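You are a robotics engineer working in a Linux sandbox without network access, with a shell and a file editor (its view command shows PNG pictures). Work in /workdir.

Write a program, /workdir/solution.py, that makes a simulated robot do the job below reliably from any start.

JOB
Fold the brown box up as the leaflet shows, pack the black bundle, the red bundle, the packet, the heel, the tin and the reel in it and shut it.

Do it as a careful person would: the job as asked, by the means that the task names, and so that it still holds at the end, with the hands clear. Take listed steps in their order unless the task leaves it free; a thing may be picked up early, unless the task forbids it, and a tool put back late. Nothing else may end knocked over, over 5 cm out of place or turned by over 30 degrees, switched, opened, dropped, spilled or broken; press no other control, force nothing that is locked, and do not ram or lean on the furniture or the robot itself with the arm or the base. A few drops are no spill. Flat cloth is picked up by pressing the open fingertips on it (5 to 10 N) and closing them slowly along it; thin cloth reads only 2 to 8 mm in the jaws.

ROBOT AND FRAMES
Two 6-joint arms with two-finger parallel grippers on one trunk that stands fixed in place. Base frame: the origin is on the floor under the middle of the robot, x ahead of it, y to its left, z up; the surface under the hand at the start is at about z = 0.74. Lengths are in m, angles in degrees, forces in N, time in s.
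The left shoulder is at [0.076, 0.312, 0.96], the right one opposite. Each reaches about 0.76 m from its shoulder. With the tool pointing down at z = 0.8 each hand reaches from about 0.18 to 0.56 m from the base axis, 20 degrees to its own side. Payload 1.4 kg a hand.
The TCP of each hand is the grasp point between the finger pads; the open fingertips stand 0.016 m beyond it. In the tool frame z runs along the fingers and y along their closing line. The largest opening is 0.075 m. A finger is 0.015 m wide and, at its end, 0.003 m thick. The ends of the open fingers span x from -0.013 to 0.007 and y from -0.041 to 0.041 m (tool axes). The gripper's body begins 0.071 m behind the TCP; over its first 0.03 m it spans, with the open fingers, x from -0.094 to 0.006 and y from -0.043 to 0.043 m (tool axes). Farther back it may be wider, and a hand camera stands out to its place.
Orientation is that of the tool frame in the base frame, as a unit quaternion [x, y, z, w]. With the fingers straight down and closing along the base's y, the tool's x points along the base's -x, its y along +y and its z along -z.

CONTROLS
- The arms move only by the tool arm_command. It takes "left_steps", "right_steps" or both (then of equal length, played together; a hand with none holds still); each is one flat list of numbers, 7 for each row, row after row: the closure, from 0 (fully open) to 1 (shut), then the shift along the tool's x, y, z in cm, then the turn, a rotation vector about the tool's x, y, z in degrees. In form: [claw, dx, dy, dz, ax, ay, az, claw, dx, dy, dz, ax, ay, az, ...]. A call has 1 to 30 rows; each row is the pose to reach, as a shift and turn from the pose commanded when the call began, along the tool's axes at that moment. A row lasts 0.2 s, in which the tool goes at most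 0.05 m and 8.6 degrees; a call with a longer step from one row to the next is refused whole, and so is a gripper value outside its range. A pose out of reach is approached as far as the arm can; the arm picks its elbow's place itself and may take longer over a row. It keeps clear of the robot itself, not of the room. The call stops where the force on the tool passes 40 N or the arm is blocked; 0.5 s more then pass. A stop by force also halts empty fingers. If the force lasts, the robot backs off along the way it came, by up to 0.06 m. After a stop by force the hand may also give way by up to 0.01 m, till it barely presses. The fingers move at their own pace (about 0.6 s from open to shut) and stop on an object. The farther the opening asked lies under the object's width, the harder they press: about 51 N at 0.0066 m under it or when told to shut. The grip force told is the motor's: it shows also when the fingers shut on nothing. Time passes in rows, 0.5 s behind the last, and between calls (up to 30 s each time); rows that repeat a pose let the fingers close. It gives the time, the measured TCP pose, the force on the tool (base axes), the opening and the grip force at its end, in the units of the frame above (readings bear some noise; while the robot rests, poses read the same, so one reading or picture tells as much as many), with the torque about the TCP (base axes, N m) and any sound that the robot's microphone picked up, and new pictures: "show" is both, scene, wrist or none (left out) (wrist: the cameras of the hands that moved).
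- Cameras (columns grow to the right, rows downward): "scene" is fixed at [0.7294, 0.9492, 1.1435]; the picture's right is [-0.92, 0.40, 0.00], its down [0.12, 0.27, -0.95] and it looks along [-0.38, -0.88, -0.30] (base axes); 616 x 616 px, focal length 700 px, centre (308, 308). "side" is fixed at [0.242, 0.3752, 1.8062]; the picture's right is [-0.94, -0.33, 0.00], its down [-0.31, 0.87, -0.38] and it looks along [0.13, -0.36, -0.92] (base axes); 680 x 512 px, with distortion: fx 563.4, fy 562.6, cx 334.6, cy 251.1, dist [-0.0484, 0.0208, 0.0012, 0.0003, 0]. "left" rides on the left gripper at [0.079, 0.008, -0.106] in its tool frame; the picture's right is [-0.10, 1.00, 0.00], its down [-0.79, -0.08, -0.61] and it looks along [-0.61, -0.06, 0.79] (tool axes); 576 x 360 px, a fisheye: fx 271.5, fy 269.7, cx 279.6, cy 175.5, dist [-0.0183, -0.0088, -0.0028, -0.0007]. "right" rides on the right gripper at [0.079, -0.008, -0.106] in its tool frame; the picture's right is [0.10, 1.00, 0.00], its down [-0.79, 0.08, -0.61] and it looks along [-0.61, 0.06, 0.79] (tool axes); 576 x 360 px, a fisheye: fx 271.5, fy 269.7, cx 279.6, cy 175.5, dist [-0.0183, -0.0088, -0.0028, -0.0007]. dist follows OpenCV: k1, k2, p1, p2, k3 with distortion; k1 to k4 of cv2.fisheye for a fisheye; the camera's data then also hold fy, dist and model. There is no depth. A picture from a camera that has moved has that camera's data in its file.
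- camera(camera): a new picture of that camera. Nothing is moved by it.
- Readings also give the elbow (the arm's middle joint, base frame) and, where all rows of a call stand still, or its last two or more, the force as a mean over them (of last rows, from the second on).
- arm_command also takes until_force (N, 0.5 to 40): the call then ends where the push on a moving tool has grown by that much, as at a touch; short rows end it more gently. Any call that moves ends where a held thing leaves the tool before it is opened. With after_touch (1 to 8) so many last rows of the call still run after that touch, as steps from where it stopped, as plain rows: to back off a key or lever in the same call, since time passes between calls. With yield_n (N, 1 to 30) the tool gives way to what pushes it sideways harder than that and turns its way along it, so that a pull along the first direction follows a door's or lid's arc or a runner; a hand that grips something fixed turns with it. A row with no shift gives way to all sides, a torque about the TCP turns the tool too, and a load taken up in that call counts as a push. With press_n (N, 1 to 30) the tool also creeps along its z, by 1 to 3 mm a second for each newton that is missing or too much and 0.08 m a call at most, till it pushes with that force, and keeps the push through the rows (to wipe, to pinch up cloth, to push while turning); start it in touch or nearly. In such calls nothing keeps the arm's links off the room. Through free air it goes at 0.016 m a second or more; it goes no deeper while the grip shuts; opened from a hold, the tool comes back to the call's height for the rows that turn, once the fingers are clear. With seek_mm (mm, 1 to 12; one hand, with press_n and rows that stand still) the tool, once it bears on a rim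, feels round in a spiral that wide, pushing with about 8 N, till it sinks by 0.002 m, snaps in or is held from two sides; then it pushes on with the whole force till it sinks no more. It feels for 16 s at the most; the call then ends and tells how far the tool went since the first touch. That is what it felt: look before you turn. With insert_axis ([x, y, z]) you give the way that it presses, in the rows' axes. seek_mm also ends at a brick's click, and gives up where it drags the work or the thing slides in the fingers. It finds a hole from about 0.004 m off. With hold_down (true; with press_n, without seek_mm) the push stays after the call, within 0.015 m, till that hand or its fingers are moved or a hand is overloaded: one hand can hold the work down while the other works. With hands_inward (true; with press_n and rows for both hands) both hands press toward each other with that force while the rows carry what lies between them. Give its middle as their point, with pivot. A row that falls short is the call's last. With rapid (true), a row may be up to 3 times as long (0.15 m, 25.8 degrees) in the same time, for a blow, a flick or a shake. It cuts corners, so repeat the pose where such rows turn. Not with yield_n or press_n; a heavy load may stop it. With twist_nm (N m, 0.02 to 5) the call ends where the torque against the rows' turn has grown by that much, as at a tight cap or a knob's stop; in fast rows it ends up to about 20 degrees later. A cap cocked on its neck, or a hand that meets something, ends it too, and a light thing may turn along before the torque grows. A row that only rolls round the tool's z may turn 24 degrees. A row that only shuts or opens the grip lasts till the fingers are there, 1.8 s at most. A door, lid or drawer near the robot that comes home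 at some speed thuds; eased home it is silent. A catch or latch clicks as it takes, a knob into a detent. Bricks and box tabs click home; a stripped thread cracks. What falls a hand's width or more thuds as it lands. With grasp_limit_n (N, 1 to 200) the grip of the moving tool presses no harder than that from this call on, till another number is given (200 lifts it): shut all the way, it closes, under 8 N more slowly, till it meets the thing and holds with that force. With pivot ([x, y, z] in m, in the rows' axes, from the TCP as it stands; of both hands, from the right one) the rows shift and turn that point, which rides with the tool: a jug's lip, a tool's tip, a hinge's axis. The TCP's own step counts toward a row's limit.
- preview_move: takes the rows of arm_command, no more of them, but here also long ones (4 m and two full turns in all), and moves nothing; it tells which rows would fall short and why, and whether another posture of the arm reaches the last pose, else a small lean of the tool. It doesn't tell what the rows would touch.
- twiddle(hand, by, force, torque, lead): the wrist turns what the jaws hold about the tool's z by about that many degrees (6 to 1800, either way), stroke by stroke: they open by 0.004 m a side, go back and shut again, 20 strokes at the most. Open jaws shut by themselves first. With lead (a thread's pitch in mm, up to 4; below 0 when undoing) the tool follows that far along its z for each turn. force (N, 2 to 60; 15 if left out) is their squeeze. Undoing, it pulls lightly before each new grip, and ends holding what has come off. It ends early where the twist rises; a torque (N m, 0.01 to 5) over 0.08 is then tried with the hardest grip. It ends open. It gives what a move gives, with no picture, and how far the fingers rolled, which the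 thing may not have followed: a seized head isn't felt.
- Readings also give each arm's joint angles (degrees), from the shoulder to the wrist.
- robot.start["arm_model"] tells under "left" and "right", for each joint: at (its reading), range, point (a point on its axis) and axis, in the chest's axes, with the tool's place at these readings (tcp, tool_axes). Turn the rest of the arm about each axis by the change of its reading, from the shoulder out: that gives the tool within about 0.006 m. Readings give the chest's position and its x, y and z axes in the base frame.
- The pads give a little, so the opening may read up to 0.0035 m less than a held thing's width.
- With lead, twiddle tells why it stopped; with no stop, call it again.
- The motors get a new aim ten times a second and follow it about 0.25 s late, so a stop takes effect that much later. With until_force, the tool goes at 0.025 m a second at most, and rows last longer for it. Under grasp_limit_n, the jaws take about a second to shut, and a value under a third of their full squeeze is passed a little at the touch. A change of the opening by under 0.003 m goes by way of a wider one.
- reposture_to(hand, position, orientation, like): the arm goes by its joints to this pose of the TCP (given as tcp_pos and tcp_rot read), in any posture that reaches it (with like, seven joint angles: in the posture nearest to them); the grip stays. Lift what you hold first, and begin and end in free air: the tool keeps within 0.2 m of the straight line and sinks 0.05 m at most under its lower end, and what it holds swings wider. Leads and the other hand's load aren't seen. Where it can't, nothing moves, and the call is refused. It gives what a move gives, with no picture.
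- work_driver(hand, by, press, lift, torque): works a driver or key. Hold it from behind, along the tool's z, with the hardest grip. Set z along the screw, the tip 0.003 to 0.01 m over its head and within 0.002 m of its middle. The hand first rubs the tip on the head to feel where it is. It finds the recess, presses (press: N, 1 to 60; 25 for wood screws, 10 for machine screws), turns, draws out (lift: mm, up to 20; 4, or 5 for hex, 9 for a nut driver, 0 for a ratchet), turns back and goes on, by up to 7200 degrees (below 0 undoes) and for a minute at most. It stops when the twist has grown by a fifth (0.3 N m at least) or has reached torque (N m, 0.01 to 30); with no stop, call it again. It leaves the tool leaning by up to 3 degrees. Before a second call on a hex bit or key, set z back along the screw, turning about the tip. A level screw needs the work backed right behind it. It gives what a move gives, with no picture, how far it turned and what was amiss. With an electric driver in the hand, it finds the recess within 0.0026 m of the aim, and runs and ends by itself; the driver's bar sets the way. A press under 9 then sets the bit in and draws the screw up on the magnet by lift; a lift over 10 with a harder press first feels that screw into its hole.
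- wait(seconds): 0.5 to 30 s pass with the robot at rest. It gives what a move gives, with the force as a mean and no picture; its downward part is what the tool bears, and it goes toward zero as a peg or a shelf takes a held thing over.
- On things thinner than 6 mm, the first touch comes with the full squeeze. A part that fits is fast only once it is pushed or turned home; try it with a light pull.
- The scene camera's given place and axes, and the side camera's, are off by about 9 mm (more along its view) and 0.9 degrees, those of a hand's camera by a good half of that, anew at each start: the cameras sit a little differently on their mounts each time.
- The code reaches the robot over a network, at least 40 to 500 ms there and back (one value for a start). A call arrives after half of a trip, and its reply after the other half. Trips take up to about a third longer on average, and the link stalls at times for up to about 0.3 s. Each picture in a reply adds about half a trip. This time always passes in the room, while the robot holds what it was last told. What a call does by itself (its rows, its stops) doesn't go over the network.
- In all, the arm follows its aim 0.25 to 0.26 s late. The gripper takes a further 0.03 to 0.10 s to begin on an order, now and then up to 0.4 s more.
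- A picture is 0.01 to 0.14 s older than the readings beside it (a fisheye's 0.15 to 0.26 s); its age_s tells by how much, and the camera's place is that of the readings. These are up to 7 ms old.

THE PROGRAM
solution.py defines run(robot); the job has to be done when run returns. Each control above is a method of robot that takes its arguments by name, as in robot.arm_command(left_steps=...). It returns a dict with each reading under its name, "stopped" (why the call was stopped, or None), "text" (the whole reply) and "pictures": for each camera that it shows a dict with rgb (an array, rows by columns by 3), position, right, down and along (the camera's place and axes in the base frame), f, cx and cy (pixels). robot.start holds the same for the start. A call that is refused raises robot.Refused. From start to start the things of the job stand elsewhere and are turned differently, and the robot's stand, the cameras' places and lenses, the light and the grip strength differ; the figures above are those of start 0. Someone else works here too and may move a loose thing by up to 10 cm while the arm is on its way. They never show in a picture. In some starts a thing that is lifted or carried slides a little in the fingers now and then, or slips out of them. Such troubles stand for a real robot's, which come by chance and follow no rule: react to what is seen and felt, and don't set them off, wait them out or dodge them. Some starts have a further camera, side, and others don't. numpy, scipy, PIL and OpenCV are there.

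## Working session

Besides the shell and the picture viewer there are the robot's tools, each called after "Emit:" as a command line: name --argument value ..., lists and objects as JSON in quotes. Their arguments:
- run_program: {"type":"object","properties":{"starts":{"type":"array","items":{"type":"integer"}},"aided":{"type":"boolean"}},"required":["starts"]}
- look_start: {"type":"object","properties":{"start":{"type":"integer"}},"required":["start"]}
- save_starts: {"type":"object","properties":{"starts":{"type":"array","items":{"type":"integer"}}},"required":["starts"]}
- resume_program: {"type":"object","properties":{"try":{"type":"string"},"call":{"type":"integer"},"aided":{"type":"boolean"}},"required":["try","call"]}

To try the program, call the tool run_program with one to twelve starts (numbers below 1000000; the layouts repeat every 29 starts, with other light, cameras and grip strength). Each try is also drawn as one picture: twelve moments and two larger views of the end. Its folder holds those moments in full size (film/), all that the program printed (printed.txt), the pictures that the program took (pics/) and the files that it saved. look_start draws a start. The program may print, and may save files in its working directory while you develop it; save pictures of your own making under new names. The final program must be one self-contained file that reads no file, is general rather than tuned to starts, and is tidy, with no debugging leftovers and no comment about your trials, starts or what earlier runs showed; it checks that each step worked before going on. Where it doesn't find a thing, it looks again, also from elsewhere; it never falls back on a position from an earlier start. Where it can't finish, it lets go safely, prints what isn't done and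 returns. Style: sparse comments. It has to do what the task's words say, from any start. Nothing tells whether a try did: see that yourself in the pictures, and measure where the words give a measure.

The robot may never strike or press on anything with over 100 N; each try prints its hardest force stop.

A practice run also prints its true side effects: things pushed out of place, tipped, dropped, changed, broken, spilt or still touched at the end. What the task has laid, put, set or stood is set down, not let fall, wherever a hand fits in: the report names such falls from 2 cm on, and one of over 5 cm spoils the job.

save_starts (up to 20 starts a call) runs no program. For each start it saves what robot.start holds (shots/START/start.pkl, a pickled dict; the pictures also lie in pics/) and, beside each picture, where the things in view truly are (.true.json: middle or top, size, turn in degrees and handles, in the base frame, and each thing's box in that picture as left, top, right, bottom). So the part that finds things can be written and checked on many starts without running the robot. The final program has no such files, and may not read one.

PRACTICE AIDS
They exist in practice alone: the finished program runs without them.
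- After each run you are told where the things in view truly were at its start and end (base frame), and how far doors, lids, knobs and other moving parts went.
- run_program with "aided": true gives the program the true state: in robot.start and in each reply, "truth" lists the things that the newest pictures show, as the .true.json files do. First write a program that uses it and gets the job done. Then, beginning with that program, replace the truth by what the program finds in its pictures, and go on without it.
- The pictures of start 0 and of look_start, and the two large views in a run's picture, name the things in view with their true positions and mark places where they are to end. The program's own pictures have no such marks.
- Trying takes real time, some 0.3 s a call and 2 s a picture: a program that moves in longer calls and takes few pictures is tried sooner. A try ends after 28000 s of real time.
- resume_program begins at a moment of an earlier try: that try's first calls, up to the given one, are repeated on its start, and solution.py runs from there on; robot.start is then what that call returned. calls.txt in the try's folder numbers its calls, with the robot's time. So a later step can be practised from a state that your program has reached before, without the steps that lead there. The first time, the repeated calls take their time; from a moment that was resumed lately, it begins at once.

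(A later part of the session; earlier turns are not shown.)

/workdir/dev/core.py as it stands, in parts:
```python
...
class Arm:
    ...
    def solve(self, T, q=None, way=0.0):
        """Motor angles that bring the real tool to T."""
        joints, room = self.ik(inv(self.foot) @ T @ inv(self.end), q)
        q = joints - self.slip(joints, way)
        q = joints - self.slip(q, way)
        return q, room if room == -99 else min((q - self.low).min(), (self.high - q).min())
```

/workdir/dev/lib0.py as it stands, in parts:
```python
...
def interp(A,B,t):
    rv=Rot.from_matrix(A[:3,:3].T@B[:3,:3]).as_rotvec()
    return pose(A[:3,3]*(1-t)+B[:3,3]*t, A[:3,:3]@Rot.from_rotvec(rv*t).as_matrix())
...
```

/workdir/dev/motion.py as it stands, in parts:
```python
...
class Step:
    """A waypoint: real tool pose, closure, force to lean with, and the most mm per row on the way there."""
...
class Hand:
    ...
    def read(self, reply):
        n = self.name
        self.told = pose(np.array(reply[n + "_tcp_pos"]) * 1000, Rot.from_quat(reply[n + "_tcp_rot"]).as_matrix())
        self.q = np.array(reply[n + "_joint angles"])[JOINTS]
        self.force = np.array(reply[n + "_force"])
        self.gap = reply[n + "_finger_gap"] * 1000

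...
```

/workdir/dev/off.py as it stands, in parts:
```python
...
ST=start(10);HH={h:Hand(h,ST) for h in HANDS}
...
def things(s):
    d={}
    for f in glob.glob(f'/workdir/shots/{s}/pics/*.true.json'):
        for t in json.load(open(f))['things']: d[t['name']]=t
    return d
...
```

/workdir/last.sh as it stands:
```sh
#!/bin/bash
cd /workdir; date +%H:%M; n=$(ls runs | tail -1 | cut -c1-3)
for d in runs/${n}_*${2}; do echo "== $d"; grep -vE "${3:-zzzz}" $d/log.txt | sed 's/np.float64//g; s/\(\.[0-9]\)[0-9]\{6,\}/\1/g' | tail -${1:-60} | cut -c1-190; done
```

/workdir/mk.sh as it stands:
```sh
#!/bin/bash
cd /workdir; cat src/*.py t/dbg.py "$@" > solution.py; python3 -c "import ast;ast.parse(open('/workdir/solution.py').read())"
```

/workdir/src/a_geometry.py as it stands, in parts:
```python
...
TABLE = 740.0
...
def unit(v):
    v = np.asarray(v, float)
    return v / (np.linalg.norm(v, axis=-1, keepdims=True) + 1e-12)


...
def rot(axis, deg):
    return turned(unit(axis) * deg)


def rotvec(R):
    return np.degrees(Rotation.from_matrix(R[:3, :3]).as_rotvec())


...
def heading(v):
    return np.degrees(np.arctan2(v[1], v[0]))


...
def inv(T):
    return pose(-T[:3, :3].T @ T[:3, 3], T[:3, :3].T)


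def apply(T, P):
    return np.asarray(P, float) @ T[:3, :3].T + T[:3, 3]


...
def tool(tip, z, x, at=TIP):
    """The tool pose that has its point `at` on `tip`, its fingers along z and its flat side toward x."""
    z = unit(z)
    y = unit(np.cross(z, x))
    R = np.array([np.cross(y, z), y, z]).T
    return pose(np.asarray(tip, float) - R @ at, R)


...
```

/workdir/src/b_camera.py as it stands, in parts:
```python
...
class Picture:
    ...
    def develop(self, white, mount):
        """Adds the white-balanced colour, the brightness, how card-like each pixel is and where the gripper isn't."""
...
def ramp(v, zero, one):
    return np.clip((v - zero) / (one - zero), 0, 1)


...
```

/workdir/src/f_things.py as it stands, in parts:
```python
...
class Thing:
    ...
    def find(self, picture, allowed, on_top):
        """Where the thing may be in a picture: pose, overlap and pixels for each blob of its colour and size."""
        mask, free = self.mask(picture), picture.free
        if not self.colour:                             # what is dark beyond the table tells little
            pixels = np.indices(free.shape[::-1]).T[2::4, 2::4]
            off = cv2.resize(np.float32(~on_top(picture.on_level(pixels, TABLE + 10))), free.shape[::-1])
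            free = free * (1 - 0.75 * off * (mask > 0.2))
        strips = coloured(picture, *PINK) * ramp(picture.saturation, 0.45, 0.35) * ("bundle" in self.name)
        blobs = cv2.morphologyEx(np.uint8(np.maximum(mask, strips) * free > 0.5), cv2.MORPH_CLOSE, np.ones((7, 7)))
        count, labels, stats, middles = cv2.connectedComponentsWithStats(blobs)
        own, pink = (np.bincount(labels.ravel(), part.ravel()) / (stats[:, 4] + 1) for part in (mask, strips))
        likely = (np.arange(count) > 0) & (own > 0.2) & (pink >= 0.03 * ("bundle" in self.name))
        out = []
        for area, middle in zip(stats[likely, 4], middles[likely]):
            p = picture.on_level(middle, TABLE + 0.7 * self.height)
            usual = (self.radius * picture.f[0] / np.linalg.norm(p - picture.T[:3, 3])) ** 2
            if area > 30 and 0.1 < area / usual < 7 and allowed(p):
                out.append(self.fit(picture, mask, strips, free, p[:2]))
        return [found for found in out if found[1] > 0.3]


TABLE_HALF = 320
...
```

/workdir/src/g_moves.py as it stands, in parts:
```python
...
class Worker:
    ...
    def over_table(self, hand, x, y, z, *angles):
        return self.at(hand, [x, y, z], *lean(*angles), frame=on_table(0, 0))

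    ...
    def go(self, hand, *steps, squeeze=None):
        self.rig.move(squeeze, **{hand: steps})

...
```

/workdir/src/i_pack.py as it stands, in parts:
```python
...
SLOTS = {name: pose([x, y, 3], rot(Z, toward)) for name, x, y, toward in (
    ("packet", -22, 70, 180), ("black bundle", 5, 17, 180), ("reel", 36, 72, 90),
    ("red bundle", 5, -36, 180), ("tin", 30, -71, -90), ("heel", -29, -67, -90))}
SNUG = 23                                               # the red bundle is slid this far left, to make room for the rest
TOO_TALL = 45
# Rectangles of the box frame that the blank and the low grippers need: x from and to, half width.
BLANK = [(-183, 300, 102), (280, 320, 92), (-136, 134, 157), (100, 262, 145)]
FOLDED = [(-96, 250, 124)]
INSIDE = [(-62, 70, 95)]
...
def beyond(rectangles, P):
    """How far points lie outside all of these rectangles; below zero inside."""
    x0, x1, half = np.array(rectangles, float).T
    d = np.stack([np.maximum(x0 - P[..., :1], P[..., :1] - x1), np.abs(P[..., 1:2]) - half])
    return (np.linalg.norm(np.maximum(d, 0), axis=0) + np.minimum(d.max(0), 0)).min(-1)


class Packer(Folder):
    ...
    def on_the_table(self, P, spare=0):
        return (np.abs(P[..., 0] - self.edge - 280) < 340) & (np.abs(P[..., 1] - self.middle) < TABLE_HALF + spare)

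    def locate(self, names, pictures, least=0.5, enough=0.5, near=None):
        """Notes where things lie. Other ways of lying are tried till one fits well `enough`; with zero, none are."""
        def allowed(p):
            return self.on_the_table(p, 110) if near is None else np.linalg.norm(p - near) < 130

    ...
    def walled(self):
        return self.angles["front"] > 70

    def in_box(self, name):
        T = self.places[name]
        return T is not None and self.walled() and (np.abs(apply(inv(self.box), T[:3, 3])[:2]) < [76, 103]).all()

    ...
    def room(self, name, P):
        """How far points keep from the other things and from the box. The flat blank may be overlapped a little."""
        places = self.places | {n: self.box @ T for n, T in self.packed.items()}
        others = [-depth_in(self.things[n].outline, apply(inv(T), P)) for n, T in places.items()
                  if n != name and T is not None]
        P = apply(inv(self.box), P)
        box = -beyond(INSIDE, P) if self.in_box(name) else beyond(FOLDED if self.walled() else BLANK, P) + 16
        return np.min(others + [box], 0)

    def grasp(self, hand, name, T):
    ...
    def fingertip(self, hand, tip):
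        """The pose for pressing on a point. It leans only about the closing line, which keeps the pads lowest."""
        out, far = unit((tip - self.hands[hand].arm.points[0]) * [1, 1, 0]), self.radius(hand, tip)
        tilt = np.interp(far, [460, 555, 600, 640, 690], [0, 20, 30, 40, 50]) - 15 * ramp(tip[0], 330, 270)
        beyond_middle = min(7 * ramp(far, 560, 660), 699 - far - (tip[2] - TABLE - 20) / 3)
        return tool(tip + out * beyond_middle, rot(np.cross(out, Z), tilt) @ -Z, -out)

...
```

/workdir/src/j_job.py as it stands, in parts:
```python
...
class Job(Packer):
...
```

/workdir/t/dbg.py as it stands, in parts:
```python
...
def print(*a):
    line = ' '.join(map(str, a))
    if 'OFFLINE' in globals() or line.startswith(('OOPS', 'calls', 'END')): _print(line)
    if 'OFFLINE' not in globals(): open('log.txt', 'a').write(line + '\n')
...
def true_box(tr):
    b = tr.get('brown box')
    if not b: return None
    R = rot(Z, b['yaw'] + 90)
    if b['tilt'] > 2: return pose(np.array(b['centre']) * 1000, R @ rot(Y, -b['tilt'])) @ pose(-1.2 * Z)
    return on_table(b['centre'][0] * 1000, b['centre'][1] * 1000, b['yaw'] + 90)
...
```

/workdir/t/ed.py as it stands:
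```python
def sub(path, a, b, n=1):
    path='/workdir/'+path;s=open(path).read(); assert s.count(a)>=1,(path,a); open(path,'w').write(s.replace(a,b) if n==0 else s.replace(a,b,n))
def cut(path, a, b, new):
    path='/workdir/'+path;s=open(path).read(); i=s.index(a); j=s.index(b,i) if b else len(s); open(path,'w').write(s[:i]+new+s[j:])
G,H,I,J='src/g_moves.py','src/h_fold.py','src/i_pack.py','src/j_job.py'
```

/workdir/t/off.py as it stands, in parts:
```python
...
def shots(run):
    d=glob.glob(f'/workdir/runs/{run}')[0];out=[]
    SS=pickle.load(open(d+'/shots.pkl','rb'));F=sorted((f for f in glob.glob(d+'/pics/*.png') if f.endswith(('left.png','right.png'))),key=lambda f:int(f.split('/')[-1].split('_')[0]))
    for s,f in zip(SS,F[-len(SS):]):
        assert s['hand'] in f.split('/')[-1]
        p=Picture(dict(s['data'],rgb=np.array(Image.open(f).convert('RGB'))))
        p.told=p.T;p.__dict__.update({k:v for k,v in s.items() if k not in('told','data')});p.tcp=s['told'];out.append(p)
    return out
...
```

View /tmp/a.png

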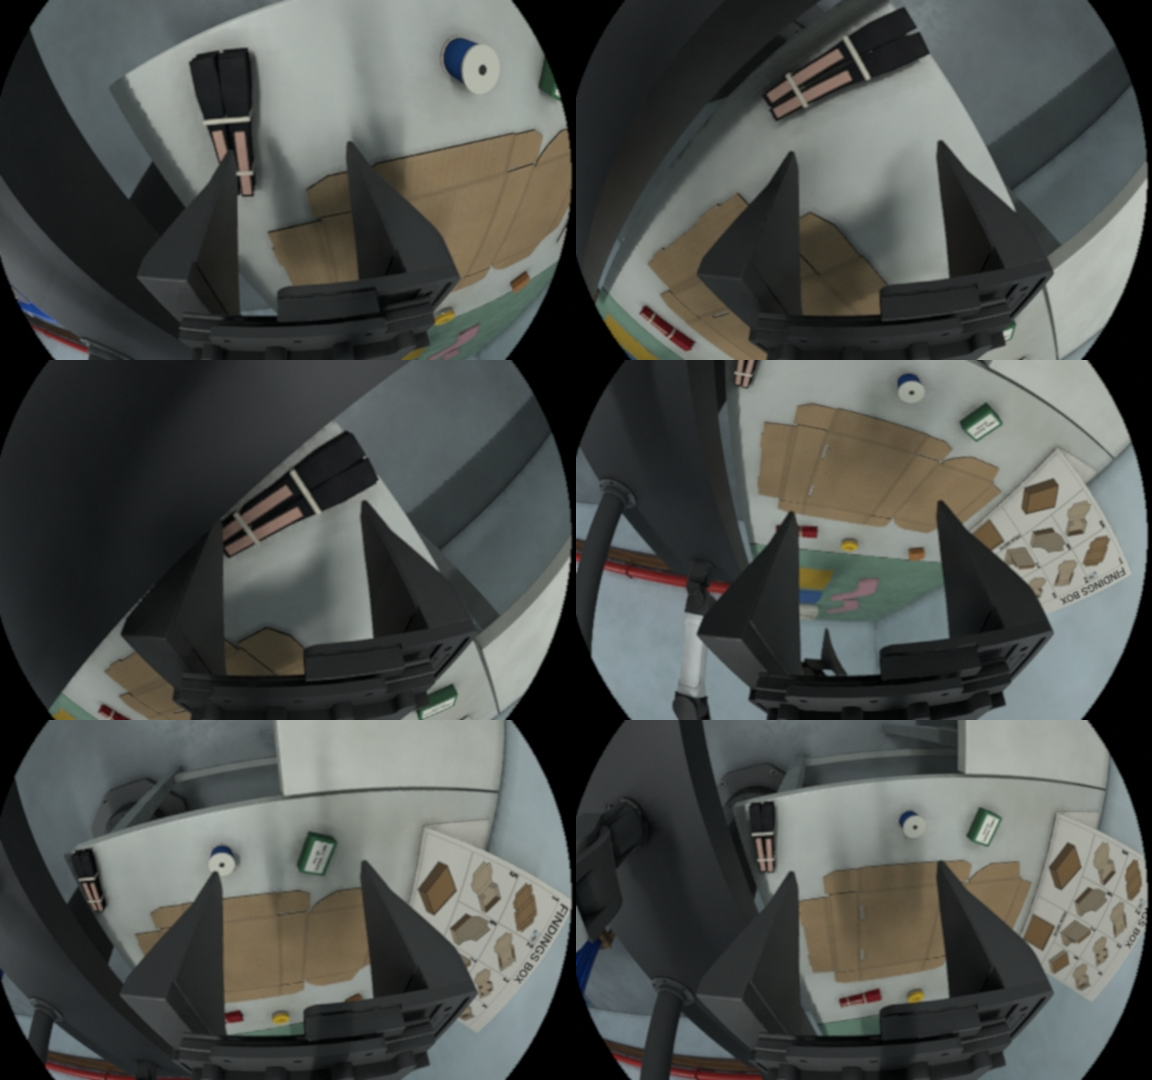

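```bash
cd /workdir && cat > t/x8.py <<'EOF'
def run(robot):
    j=Job(robot);h='left';H=j.hands[h]
    j.go(h,Step(j.over_table(h,300,200,80,0,0,130),0,pace=40,swing=True),Step(rows=3))
    for y in (100,150,200,250,310):
        for x in (165,190,215,240):
            o=[]
            for name in ('rad','side'):
              for tilt in (15,22,30,38):
                tip=np.array([x,y,TABLE+20.]);out=unit((tip-H.arm.points[0])*[1,1,0])
                if name=='side': out=unit(out+X*0)*0+X
                T=tool(tip,rot(np.cross(out,Z),-tilt)@-Z,-out)
                q,room=H.arm.solve(T)
                Dm=inv(H.sent)@T
                r=robot.preview_move(left_steps=[1,*map(float,Dm[:3,3]/10),*map(float,rotvec(Dm))])
                m=re.findall(r"short by ([\d.]+) m",r['text'])
                o.append(f"{name[0]}{tilt}:{'B' if 'body' in r['text'] and m else ''}{int(float(m[0])*1000) if m else 'ok'}/{max(room,-99):.0f}")
            print(x,y,*o)
EOF
./mk.sh t/x8.py
```

```text
(no output)
```

Emit:
run_program --starts '[22]'

```text
start 22: the program ran to its end; ended at 15 s after 161 calls; force stops 0; side effects: none; picture: runs/098_start22/film.png
truly, at the start (base frame, m): brown box middle [0.391, -0.047, 0.741], turned -94.0 degrees; black bundle middle [0.272, 0.169, 0.75], turned -15.0 degrees; brown box inside top [0.393, -0.047, 0.743], turned -94.0 degrees; red bundle middle [0.296, -0.266, 0.75], turned -85.0 degrees; packet middle [0.543, 0.166, 0.751], turned -111.0 degrees; heel middle [0.657, -0.324, 0.751], turned 26.0 degrees; tin middle [0.445, -0.31, 0.75], turned 157.0 degrees; reel middle [0.409, 0.185, 0.755], turned -126.0 degrees; brown box left front ear middle [0.296, 0.092, 0.741], turned to -0.0 degrees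 (shut 90.0, open 0.0); brown box left side middle [0.401, 0.084, 0.741], turned to 0.0 degrees (shut 90.0, open 0.0); brown box front wall middle [0.288, -0.039, 0.741], turned to -0.0 degrees (shut 90.0, open 0.0); brown box wall top middle [0.26, -0.037, 0.741], turned to -0.0 degrees (shut 90.0, open 0.0); brown box inner wall middle [0.233, -0.035, 0.741], turned to -0.0 degrees (shut 90.0, open 0.0); brown box left back ear middle [0.504, 0.076, 0.741], turned to 0.0 degrees (shut 90.0, open 0.0); brown box back wall middle [0.495, -0.054, 0.741], turned to -0.0 degrees (shut 90.0, open 0.0); yellow duster middle [0.323, -0.677, 0.74]
truly, at the end (base frame, m): brown box middle [0.391, -0.047, 0.741], turned -94.0 degrees; black bundle middle [0.272, 0.169, 0.75], turned -15.0 degrees; brown box inside top [0.393, -0.047, 0.743], turned -94.0 degrees; red bundle middle [0.296, -0.266, 0.75], turned -85.0 degrees; packet middle [0.543, 0.166, 0.751], turned -111.0 degrees; heel middle [0.657, -0.324, 0.751], turned 26.0 degrees; tin middle [0.445, -0.31, 0.75], turned 157.0 degrees; reel middle [0.409, 0.185, 0.755], turned -126.0 degrees; brown box left front ear middle [0.296, 0.092, 0.741], turned to -0.0 degrees (shut 90.0, open 0.0); brown box left side middle [0.401, 0.084, 0.741], turned to 0.0 degrees (shut 90.0, open 0.0); brown box left back ear middle [0.504, 0.076, 0.741], turned to 0.0 degrees (shut 90.0, open 0.0); brown box front wall middle [0.288, -0.039, 0.741], turned to -0.0 degrees (shut 90.0, open 0.0); brown box wall top middle [0.26, -0.037, 0.741], turned to -0.0 degrees (shut 90.0, open 0.0); brown box inner wall middle [0.233, -0.035, 0.741], turned to -0.0 degrees (shut 90.0, open 0.0); yellow duster middle [0.323, -0.677, 0.74];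 brown box back wall middle [0.495, -0.054, 0.741], turned to -0.0 degrees (shut 90.0, open 0.0)
truly, parts that move: brown box left front ear turns from 90 (shut) to 0 (open) degrees: -0 at the start, -0 to -0 on the way, -0 at the end; brown box left side turns from 90 (shut) to 0 (open) degrees: 0 at the start, 0 to 0 on the way, 0 at the end; brown box front wall turns from 90 (shut) to 0 (open) degrees: -0 at the start, -0 to -0 on the way, -0 at the end; brown box wall top turns from 90 (shut) to 0 (open) degrees: -0 at the start, -0 to -0 on the way, -0 at the end; brown box inner wall turns from 90 (shut) to 0 (open) degrees: -0 at the start, -0 to -0 on the way, -0 at the end; brown box left back ear turns from 90 (shut) to 0 (open) degrees: 0 at the start, 0 to 0 on the way, 0 at the end; brown box back wall turns from 90 (shut) to 0 (open) degrees: -0 at the start, -0 to -0 on the way, -0 at the end
```

```bash
cd /workdir && ./last.sh
```

```text
13:46
== runs/098_start22
165 100 r15:B32/44 r22:B26/36 r30:B21/27 r38:B13/18 s15:ok/46 s22:ok/48 s30:ok/41 s38:ok/34
190 100 r15:ok/42 r22:ok/34 r30:ok/25 r38:ok/15 s15:ok/51 s22:ok/45 s30:ok/37 s38:ok/30
215 100 r15:ok/40 r22:ok/32 r30:ok/22 r38:ok/12 s15:ok/48 s22:ok/41 s30:ok/33 s38:ok/25
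240 100 r15:ok/38 r22:ok/29 r30:ok/19 r38:ok/9 s15:ok/45 s22:ok/38 s30:ok/29 s38:ok/21
165 150 r15:B23/46 r22:B16/42 r30:B9/34 r38:ok/26 s15:ok/38 s22:ok/44 s30:ok/43 s38:ok/36
190 150 r15:ok/48 r22:ok/40 r30:ok/31 r38:ok/23 s15:ok/43 s22:ok/47 s30:ok/39 s38:ok/32
215 150 r15:ok/45 r22:ok/38 r30:ok/29 r38:ok/20 s15:ok/49 s22:ok/43 s30:ok/36 s38:ok/28
240 150 r15:ok/43 r22:ok/35 r30:ok/26 r38:ok/16 s15:ok/47 s22:ok/40 s30:ok/32 s38:ok/23
165 200 r15:B14/36 r22:B5/43 r30:ok/40 r38:ok/32 s15:ok/32 s22:ok/38 s30:ok/45 s38:ok/38
190 200 r15:ok/41 r22:ok/45 r30:ok/37 r38:ok/29 s15:ok/38 s22:ok/44 s30:ok/41 s38:ok/33
215 200 r15:ok/46 r22:ok/42 r30:ok/34 r38:ok/25 s15:ok/43 s22:ok/45 s30:ok/37 s38:ok/29
240 200 r15:ok/47 r22:ok/39 r30:ok/30 r38:ok/22 s15:ok/49 s22:ok/41 s30:ok/33 s38:ok/25
165 250 r15:ok/29 r22:ok/36 r30:ok/43 r38:ok/37 s15:ok/28 s22:ok/34 s30:ok/41 s38:ok/38
190 250 r15:ok/35 r22:ok/41 r30:ok/40 r38:ok/33 s15:ok/34 s22:ok/40 s30:ok/42 s38:ok/34
215 250 r15:ok/41 r22:ok/45 r30:ok/37 r38:ok/29 s15:ok/40 s22:ok/46 s30:ok/38 s38:ok/30
240 250 r15:ok/47 r22:ok/42 r30:ok/33 r38:ok/25 s15:ok/46 s22:ok/42 s30:ok/34 s38:ok/26
165 310 r15:B12/27 r22:ok/33 r30:ok/40 r38:ok/39 s15:B5/27 s22:ok/33 s30:ok/40 s38:ok/39
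190 310 r15:ok/33 r22:ok/39 r30:ok/42 r38:ok/35 s15:ok/33 s22:ok/39 s30:ok/42 s38:ok/35
215 310 r15:ok/39 r22:ok/46 r30:ok/38 r38:ok/30 s15:ok/39 s22:ok/46 s30:ok/38 s38:ok/30
240 310 r15:ok/45 r22:ok/43 r30:ok/34 r38:ok/26 s15:ok/45 s22:ok/43 s30:ok/34 s38:ok/26
```

```bash
cd /workdir; python3 - <<'EOF'
exec(open('/workdir/t/off.py').read())
for k in range(29):
    t=things(k);B=true_box(t)
    e=apply(B,[(-181,100,0),(-181,-100,0),(-135,145,0),(-135,-145,0)])[:,0].min()
    print(k,int(e),[(int(t[n]['centre'][0]*1000),int(t[n]['centre'][1]*1000)) for n in SLOTS if n in t and t[n]['centre'][0]<.3],end='; ')
EOF
```

```text
  File "<stdin>", line 5, in <module>
TypeError: print() got an unexpected keyword argument 'end'
```

View /workdir/start0/pics/000_scene.png

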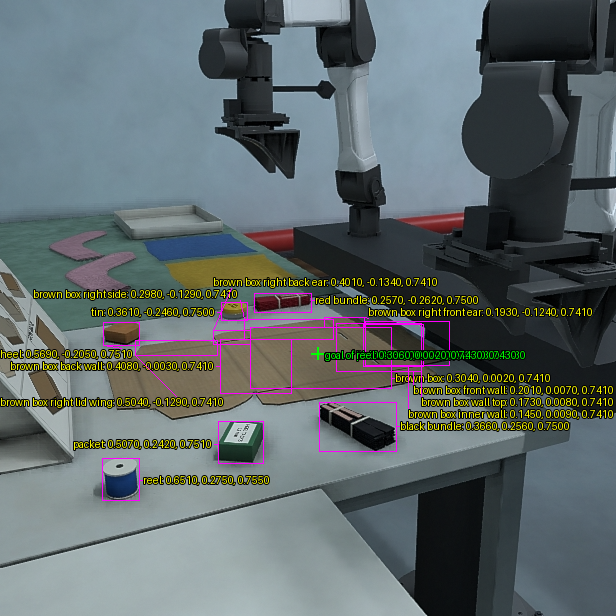

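```bash
cd /workdir && cat > /tmp/e3.py <<'EOF'
exec(open('/workdir/t/ed.py').read())
sub(I,'''        return (np.abs(P[..., 0] - self.edge - 280) < 340) & (np.abs(P[..., 1] - self.middle) < TABLE_HALF + spare)
''','''        x, y = P[..., 0], P[..., 1]
        return (x > TRUNK) & (x < self.edge + 620) & (np.abs(y - self.middle) < TABLE_HALF + spare)
''')
sub(I,'''TOO_TALL = 45
''','''TOO_TALL = 45
TRUNK = 175                                             # x of the trunk's front
''')
sub(I,'''        P = apply(inv(self.box), P)
        box = -beyond(INSIDE, P) if self.in_box(name) else beyond(FOLDED if self.walled() else BLANK, P) + 16
        return np.min(others + [box], 0)
''','''        Q = apply(inv(self.box), P)
        box = -beyond(INSIDE, Q) if self.in_box(name) else beyond(FOLDED if self.walled() else BLANK, Q) + 16
        return np.min(others + [box, P[..., 0] - TRUNK - 8], 0)
''')
sub(I,'''        tilt = np.interp(far, [460, 555, 600, 640, 690], [0, 20, 30, 40, 50]) - 15 * ramp(tip[0], 330, 270)
''','''        tilt = np.interp(far, [460, 555, 600, 640, 690], [0, 20, 30, 40, 50])
        tilt -= np.interp(tip[0] - TRUNK, [25, 65, 95, 155], [30, 15, 15, 0])
''')
EOF
python3 /tmp/e3.py; cat t/looks.py | head -30; python3 - <<'EOF'
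exec(open('/workdir/t/off.py').read())
S=shots('097_start22');cal=[p.cal for p in S if hasattr(p,'cal')][0]
class _R:
    class Refused(Exception): pass
    start=ST
j=Job(_R());j.edge=203;j.middle=-70
for p in S:
    if p.hand=='left' and 75<p.call<143:
        m,e,w=cal['left'];p.develop(w,m);j.places={}
        j.locate(['black bundle'],[p],.35,.8);T=j.places.get('black bundle')
        print(p.call,p.T[:3,3].round(),None if T is None else (T[:2,3].round(),round(heading(T[:3,0])),j.things['black bundle'].height))
EOF
```

```text
# overlap of every look on close views; args: run globs
exec(open('/workdir/t/off.py').read())
from multiprocessing import Pool
def one(run):
    P=shots(run);cal=None;out=[];M=None
    for p in P:
        if hasattr(p,'cal'): cal=p.cal;continue
        if cal is None or p.call<65: continue
        m,e,w=cal[p.hand];p.tip=apply(p.T@inv(m),TIP)
        if p.tip[2]>TABLE+160: continue
        c=[(np.linalg.norm(np.array(p.truth[n]['centre'][:2])*1000-p.tip[:2]),n) for n in THINGS if n in p.truth]
        if not c or min(c)[0]>60: continue
        n=min(c)[1];t=p.truth[n];q=np.array(t['centre'])*1000;p.develop(w,m);r=[]
        for th in [THINGS[n]]+[f for f in FALLEN if f.name==n]:
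            f=th.find(p,lambda x:np.linalg.norm(x-q)<70,lambda P:np.abs(P[...,1])<330)
            T,o,px=max(f,key=lambda a:a[1],default=(np.eye(4),0,0));r.append((o,px,np.linalg.norm((T[:3,3]-q)[:2])))
        out.append((run,p.call,p.hand,n,t['tilt'],q[2]-740,r))
    return out
if __name__=='__main__':
    runs=[d.split('/')[-1] for a in sys.argv[1:] for d in sorted(glob.glob('/workdir/runs/'+a))]
    with Pool(8) as pool: R=sum(pool.map(one,runs),[])
    pickle.dump(R,open('/tmp/looks.pkl','wb'))
    for n in THINGS:
        for box in (0,1):
            A=np.array([[r[6][0][0],max(x[0] for x in r[6][1:])] for r in R if r[3]==n and r[4]<8 and (r[5]>THINGS[n].height/2+1.8)==box])
            if len(A): print(n,'box' if box else 'table',len(A),'flat',np.percentile(A[:,0],[0,20,50]).round(2).tolist(),'fallen-flat',np.percentile(A[:,1]-A[:,0],[50,90,100]).round(2).tolist())
    for r in R:
        if r[4]>=8: print(r[0][-8:],r[1],r[2][0],r[3][:5],'tilt',r[4],'z%.0f'%r[5],' '.join(f"{o:.2f}/{d:.0f}" for o,_,d in r[6]))
76 [302. 251. 913.] (array([242., 183.]), 76, 19)
78 [207. 209. 928.] (array([194., 196.]), 79, 19)
80 [162. 226. 914.] (array([195., 198.]), 81, 19)
93 [ 296.  352. 1078.] (array([153., 162.]), -176, 19)
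96 [ 454.  368. 1081.] (array([199., 197.]), 81, 19)
99 [ 295.  346. 1111.] (array([197., 199.]), 78, 19)
102 [ 302.  352. 1067.] (array([154., 168.]), 1, 19)
105 [169. 230. 992.] (array([194., 195.]), 80, 19)
107 [168. 228. 992.] (array([195., 196.]), 80, 19)
117 [280. 279. 913.] (array([197., 197.]), 81, 19)
119 [166. 240. 990.] (array([194., 197.]), 81, 19)
130 [297. 277. 911.] (array([199., 198.]), 82, 19)
132 [167. 237. 990.] (array([196., 198.]), 80, 19)
142 [306. 276. 912.] (array([198., 198.]), 81, 19)
```

```bash
cd /workdir && python3 - <<'EOF'
exec(open('/workdir/t/ed.py').read())
sub('src/f_things.py','return [found for found in out if found[1] > 0.3]','return [(T, overlap, pixels) for T, overlap, pixels in out if overlap > 0.3 and allowed(T[:3, 3])]')
EOF
timeout 500 python3 t/d3.py "[(355,-30)]" 2>&1 | tail -5 | cut -c1-400; python3 t/d4.py "[6,19,20,22]"; ./mk.sh t/x4.py t/x7.py
```

```text
FAILED close the lid does not stay shut
355 -30 {'r:shift_box<flap_in': (5, 5)}
6 bla>290,198 tin>350,-297 | B P R [red  F173 r19] R T H
19 [blac F52 r29] bla>270,198 ree>490,212 | B R [pack G93 r120] P R [tin G51 r36] T [heel G102 r119] H
20 [blac F61 r20] bla>270,198 ree>510,191 pac>430,240 | B P R tin>300,-262 [red  F141 r25] R T H
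22 bla>280,198 red>300,-283 ree>480,254 | B R [pack G49 r112] P R T [heel G150 r172] H
```

Emit:
run_program --starts '[0,13,14,20,2,6,9,12,16,17,22,26]' --aided true

```text
start 0: the program ran to its end; ended at 1478 s after 729 calls; force stops 1, the hardest at 40 N; side effects: fb straps red was dropped, not set down; red bundle was let fall 5 cm into its place; picture: runs/099_start0/film.png
truly, at the start (base frame, m): brown box middle [0.304, 0.002, 0.741], turned -93.0 degrees; black bundle middle [0.366, 0.256, 0.75], turned 17.0 degrees; brown box inside top [0.306, 0.002, 0.743], turned -93.0 degrees; red bundle middle [0.257, -0.262, 0.75], turned -96.0 degrees; packet middle [0.507, 0.242, 0.751], turned 58.0 degrees; heel middle [0.569, -0.205, 0.751], turned -49.0 degrees; tin middle [0.361, -0.246, 0.75], turned -85.0 degrees; reel middle [0.651, 0.275, 0.755], turned 37.0 degrees; brown box right side middle [0.298, -0.129, 0.741], turned to 0.0 degrees (shut 90.0, open 0.0); brown box right front ear middle [0.193, -0.124, 0.741], turned to -0.0 degrees (shut 90.0, open 0.0); brown box right back ear middle [0.401, -0.134, 0.741], turned to 0.0 degrees (shut 90.0, open 0.0); brown box front wall middle [0.201, 0.007, 0.741], turned to -0.0 degrees (shut 90.0, open 0.0); brown box back wall middle [0.408, -0.003, 0.741], turned to -0.0 degrees (shut 90.0, open 0.0); brown box wall top middle [0.173, 0.008, 0.741], turned to -0.0 degrees (shut 90.0, open 0.0); brown box right lid wing middle [0.504, -0.129, 0.741], turned to 0.0 degrees (shut 90.0, open 0.0); brown box inner wall middle [0.145, 0.009, 0.741], turned to -0.0 degrees (shut 90.0, open 0.0)
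truly, at the end (base frame, m): brown box middle [0.394, 0.007, 0.741], turned -61.0 degrees; black bundle middle [0.394, 0.021, 0.753], turned 118.0 degrees; brown box inside top [0.396, 0.008, 0.743], turned -61.0 degrees; red bundle middle [0.422, -0.061, 0.753], turned -61.0 degrees; packet middle [0.339, 0.055, 0.754], turned 29.0 degrees; heel middle [0.403, -0.07, 0.774], turned 29.0 degrees; tin middle [0.457, -0.044, 0.773], turned 164.0 degrees; reel middle [0.393, 0.078, 0.758], turned -12.0 degrees; brown box left lid wing middle [0.349, 0.099, 0.769], turned to 90.5 degrees (shut 90.0, open 0.0); brown box left side middle [0.342, 0.101, 0.766], turned to 89.6 degrees (shut 90.0, open 0.0); brown box right front ear middle [0.366, -0.097, 0.766], turned to 89.6 degrees (shut 90.0, open 0.0); brown box left back ear middle [0.422, 0.113, 0.766], turned to 90.0 degrees (shut 90.0, open 0.0); brown box wall top middle [0.328, -0.03, 0.791], turned to 81.4 degrees (shut 90.0, open 0.0); brown box right side middle [0.446, -0.085, 0.766], turned to 90.6 degrees (shut 90.0, open 0.0); brown box right lid wing middle [0.448, -0.079, 0.769], turned to 91.6 degrees (shut 90.0, open 0.0); brown box front wall middle [0.325, -0.031, 0.766], turned to 89.5 degrees (shut 90.0, open 0.0)
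truly, parts that move: brown box right side turns from 90 (shut) to 0 (open) degrees: 0 at the start, 0 to 140.7 on the way, 90.6 at the end; brown box right front ear turns from 90 (shut) to 0 (open) degrees: -0 at the start, -12.8 to 150.6 on the way, 89.6 at the end; brown box right back ear turns from 90 (shut) to 0 (open) degrees: 0 at the start, -12.8 to 171.7 on the way, 96.8 at the end; brown box front wall turns from 90 (shut) to 0 (open) degrees: -0 at the start, -0.1 to 90.6 on the way, 89.5 at the end; brown box back wall turns from 90 (shut) to 0 (open) degrees: -0 at the start, -0.4 to 90.7 on the way, 87.6 at the end; brown box wall top turns from 90 (shut) to 0 (open) degrees: -0 at the start, -0 to 98.7 on the way, 81.4 at the end; brown box right lid wing turns from 90 (shut) to 0 (open) degrees: 0 at the start, 0 to 160 on the way, 91.6 at the end; brown box inner wall turns from 90 (shut) to 0 (open) degrees: -0 at the start, -0 to 110.1 on the way, 97.7 at the end
END ok back=nan lid=nan flap=nan
calls 729 pics 246 real 1655 cpu 58 start 13:50:00

start 13: the program ran to its end; ended at 1444 s after 723 calls; force stops 0; side effects: none; picture: runs/099_start13/film.png
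truly, at the start (base frame, m): brown box middle [0.316, 0.055, 0.741], turned -98.0 degrees; black bundle middle [0.276, 0.274, 0.75], turned -156.0 degrees; brown box inside top [0.318, 0.054, 0.743], turned -98.0 degrees; red bundle middle [0.614, -0.212, 0.75], turned 37.0 degrees; packet middle [0.55, 0.284, 0.751], turned 4.0 degrees; heel middle [0.493, -0.164, 0.751], turned -13.0 degrees; tin middle [0.34, -0.16, 0.75], turned 156.0 degrees; reel middle [0.508, 0.22, 0.755], turned -61.0 degrees; yellow duster middle [0.273, -0.577, 0.74]; pink sock middle [0.54, -0.682, 0.743]; brown box left front ear middle [0.231, 0.2, 0.741], turned to -0.0 degrees (shut 90.0, open 0.0); brown box left side middle [0.335, 0.184, 0.741], turned to 0.0 degrees (shut 90.0, open 0.0)
truly, at the end (base frame, m): brown box middle [0.4, 0.006, 0.741], turned -62.0 degrees; black bundle middle [0.393, 0.031, 0.753], turned -61.0 degrees; brown box inside top [0.401, 0.007, 0.743], turned -62.0 degrees; red bundle middle [0.413, -0.008, 0.753], turned 116.0 degrees; packet middle [0.353, 0.059, 0.754], turned 28.0 degrees; heel middle [0.406, -0.065, 0.754], turned 27.0 degrees; tin middle [0.464, -0.037, 0.753], turned -58.0 degrees; reel middle [0.397, 0.089, 0.758], turned -105.0 degrees; brown box left lid wing middle [0.356, 0.098, 0.769], turned to 90.5 degrees (shut 90.0, open 0.0); brown box right front ear middle [0.368, -0.098, 0.766], turned to 89.6 degrees (shut 90.0, open 0.0); brown box left side middle [0.35, 0.1, 0.766], turned to 91.1 degrees (shut 90.0, open 0.0); brown box left back ear middle [0.429, 0.11, 0.765], turned to 93.0 degrees (shut 90.0, open 0.0); brown box wall top middle [0.332, -0.029, 0.791], turned to 80.0 degrees (shut 90.0, open 0.0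); brown box right side middle [0.449, -0.088, 0.766], turned to 89.6 degrees (shut 90.0, open 0.0); brown box right lid wing middle [0.451, -0.082, 0.769], turned to 89.9 degrees (shut 90.0, open 0.0); brown box left front ear middle [0.297, 0.039, 0.765], turned to 89.6 degrees (shut 90.0, open 0.0)
truly, parts that move: brown box left front ear turns from 90 (shut) to 0 (open) degrees: -0 at the start, -44.6 to 156 on the way, 89.6 at the end; brown box left side turns from 90 (shut) to 0 (open) degrees: 0 at the start, 0 to 150.7 on the way, 91.1 at the end; brown box left back ear turns from 90 (shut) to 0 (open) degrees: 0 at the start, -44.5 to 168.3 on the way, 93 at the end; brown box right side turns from 90 (shut) to 0 (open) degrees: 0 at the start, 0 to 141.6 on the way, 89.6 at the end; brown box right back ear turns from 90 (shut) to 0 (open) degrees: 0 at the start, -14.7 to 166.9 on the way, 93.5 at the end; brown box front wall turns from 90 (shut) to 0 (open) degrees: -0 at the start, -0 to 90.6 on the way, 89.5 at the end; brown box wall top turns from 90 (shut) to 0 (open) degrees: -0 at the start, -0 to 98.2 on the way, 80 at the end; brown box right front ear turns from 90 (shut) to 0 (open) degrees: -0 at the start, -14.7 to 147.4 on the way, 89.6 at the end
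END ok back=nan lid=nan flap=nan
calls 723 pics 240 real 1616 cpu 57 start 13:47:28

start 14: the program ran to its end; ended at 1190 s after 555 calls; force stops 0; side effects: none; picture: runs/099_start14/film.png
truly, at the start (base frame, m): brown box middle [0.372, -0.05, 0.741], turned -87.0 degrees; black bundle middle [0.31, 0.175, 0.75], turned 49.0 degrees; brown box inside top [0.373, -0.049, 0.743], turned -87.0 degrees; red bundle middle [0.593, -0.351, 0.75], turned 178.0 degrees; packet middle [0.531, 0.132, 0.751], turned 16.0 degrees; heel middle [0.513, -0.257, 0.751], turned 14.0 degrees; tin middle [0.375, -0.325, 0.75], turned 39.0 degrees; reel middle [0.673, 0.118, 0.755], turned 134.0 degrees; yellow duster middle [0.323, -0.677, 0.74]; brown box right front ear middle [0.275, -0.187, 0.741], turned to -0.0 degrees (shut 90.0, open 0.0); brown box right side middle [0.38, -0.18, 0.741], turned to 0.0 degrees (shut 90.0, open 0.0); brown box left front ear middle [0.259, 0.075, 0.741], turned to -0.0 degrees (shut 90.0, open 0.0); brown box left side middle [0.364, 0.081, 0.741], turned to 0.0 degrees (shut 90.0, open 0.0); grey heel lift middle [0.592, 0.63, 0.744], turned -94.0 degrees
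truly, at the end (base frame, m): brown box middle [0.382, -0.025, 0.742], turned -90.0 degrees; black bundle middle [0.299, 0.195, 0.75], turned 20.0 degrees; brown box inside top [0.384, -0.025, 0.743], turned -90.0 degrees; red bundle middle [0.593, -0.351, 0.75], turned 178.0 degrees; packet middle [0.515, 0.195, 0.751], turned 0.0 degrees; heel middle [0.513, -0.257, 0.751], turned 14.0 degrees; tin middle [0.375, -0.325, 0.75], turned 39.0 degrees; reel middle [0.673, 0.118, 0.755], turned 134.0 degrees; brown box right side middle [0.383, -0.134, 0.766], turned to 85.3 degrees (shut 90.0, open 0.0); brown box right front ear middle [0.303, -0.105, 0.768], turned to 82.5 degrees (shut 90.0, open 0.0); brown box right back ear middle [0.453, -0.106, 0.768], turned to 100.3 degrees (shut 90.0, open 0.0); brown box inner wall middle [0.268, -0.026, 0.808], turned to 13.5 degrees (shut 90.0, open 0.0); brown box left side middle [0.381, 0.084, 0.766], turned to 84.1 degrees (shut 90.0, open 0.0); brown box left front ear middle [0.302, 0.055, 0.769], turned to 81.9 degrees (shut 90.0, open 0.0); brown box wall top middle [0.268, -0.026, 0.78], turned to 31.8 degrees (shut 90.0, open 0.0); brown box front wall middle [0.286, -0.026, 0.759], turned to 46.2 degrees (shut 90.0, open 0.0)
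truly, parts that move: brown box right front ear turns from 90 (shut) to 0 (open) degrees: -0 at the start, -20.1 to 148.3 on the way, 82.5 at the end; brown box right side turns from 90 (shut) to 0 (open) degrees: 0 at the start, 0 to 143.3 on the way, 85.3 at the end; brown box left front ear turns from 90 (shut) to 0 (open) degrees: -0 at the start, -32.7 to 149.9 on the way, 81.9 at the end; brown box left side turns from 90 (shut) to 0 (open) degrees: 0 at the start, 0 to 147.8 on the way, 84.1 at the end; brown box front wall turns from 90 (shut) to 0 (open) degrees: -0 at the start, -0 to 90.7 on the way, 46.2 at the end; brown box wall top turns from 90 (shut) to 0 (open) degrees: -0 at the start, -0.1 to 85.7 on the way, 31.8 at the end; brown box right back ear turns from 90 (shut) to 0 (open) degrees: 0 at the start, -20.1 to 169.8 on the way, 100.3 at the end; brown box inner wall turns from 90 (shut) to 0 (open) degrees: -0 at the start, -10.4 to 114.9 on the way, 13.5 at the end
OOPS Failed('the front wall is not locked') ['stages:2400', 'fold:2188', 'ensure:2134']
calls 555 pics 175 real 1239 cpu 49 start 13:48:17

start 20: the program ran to its end; ended at 1763 s after 989 calls; force stops 1, the hardest at 40 N; side effects: none; picture: runs/099_start20/film.png
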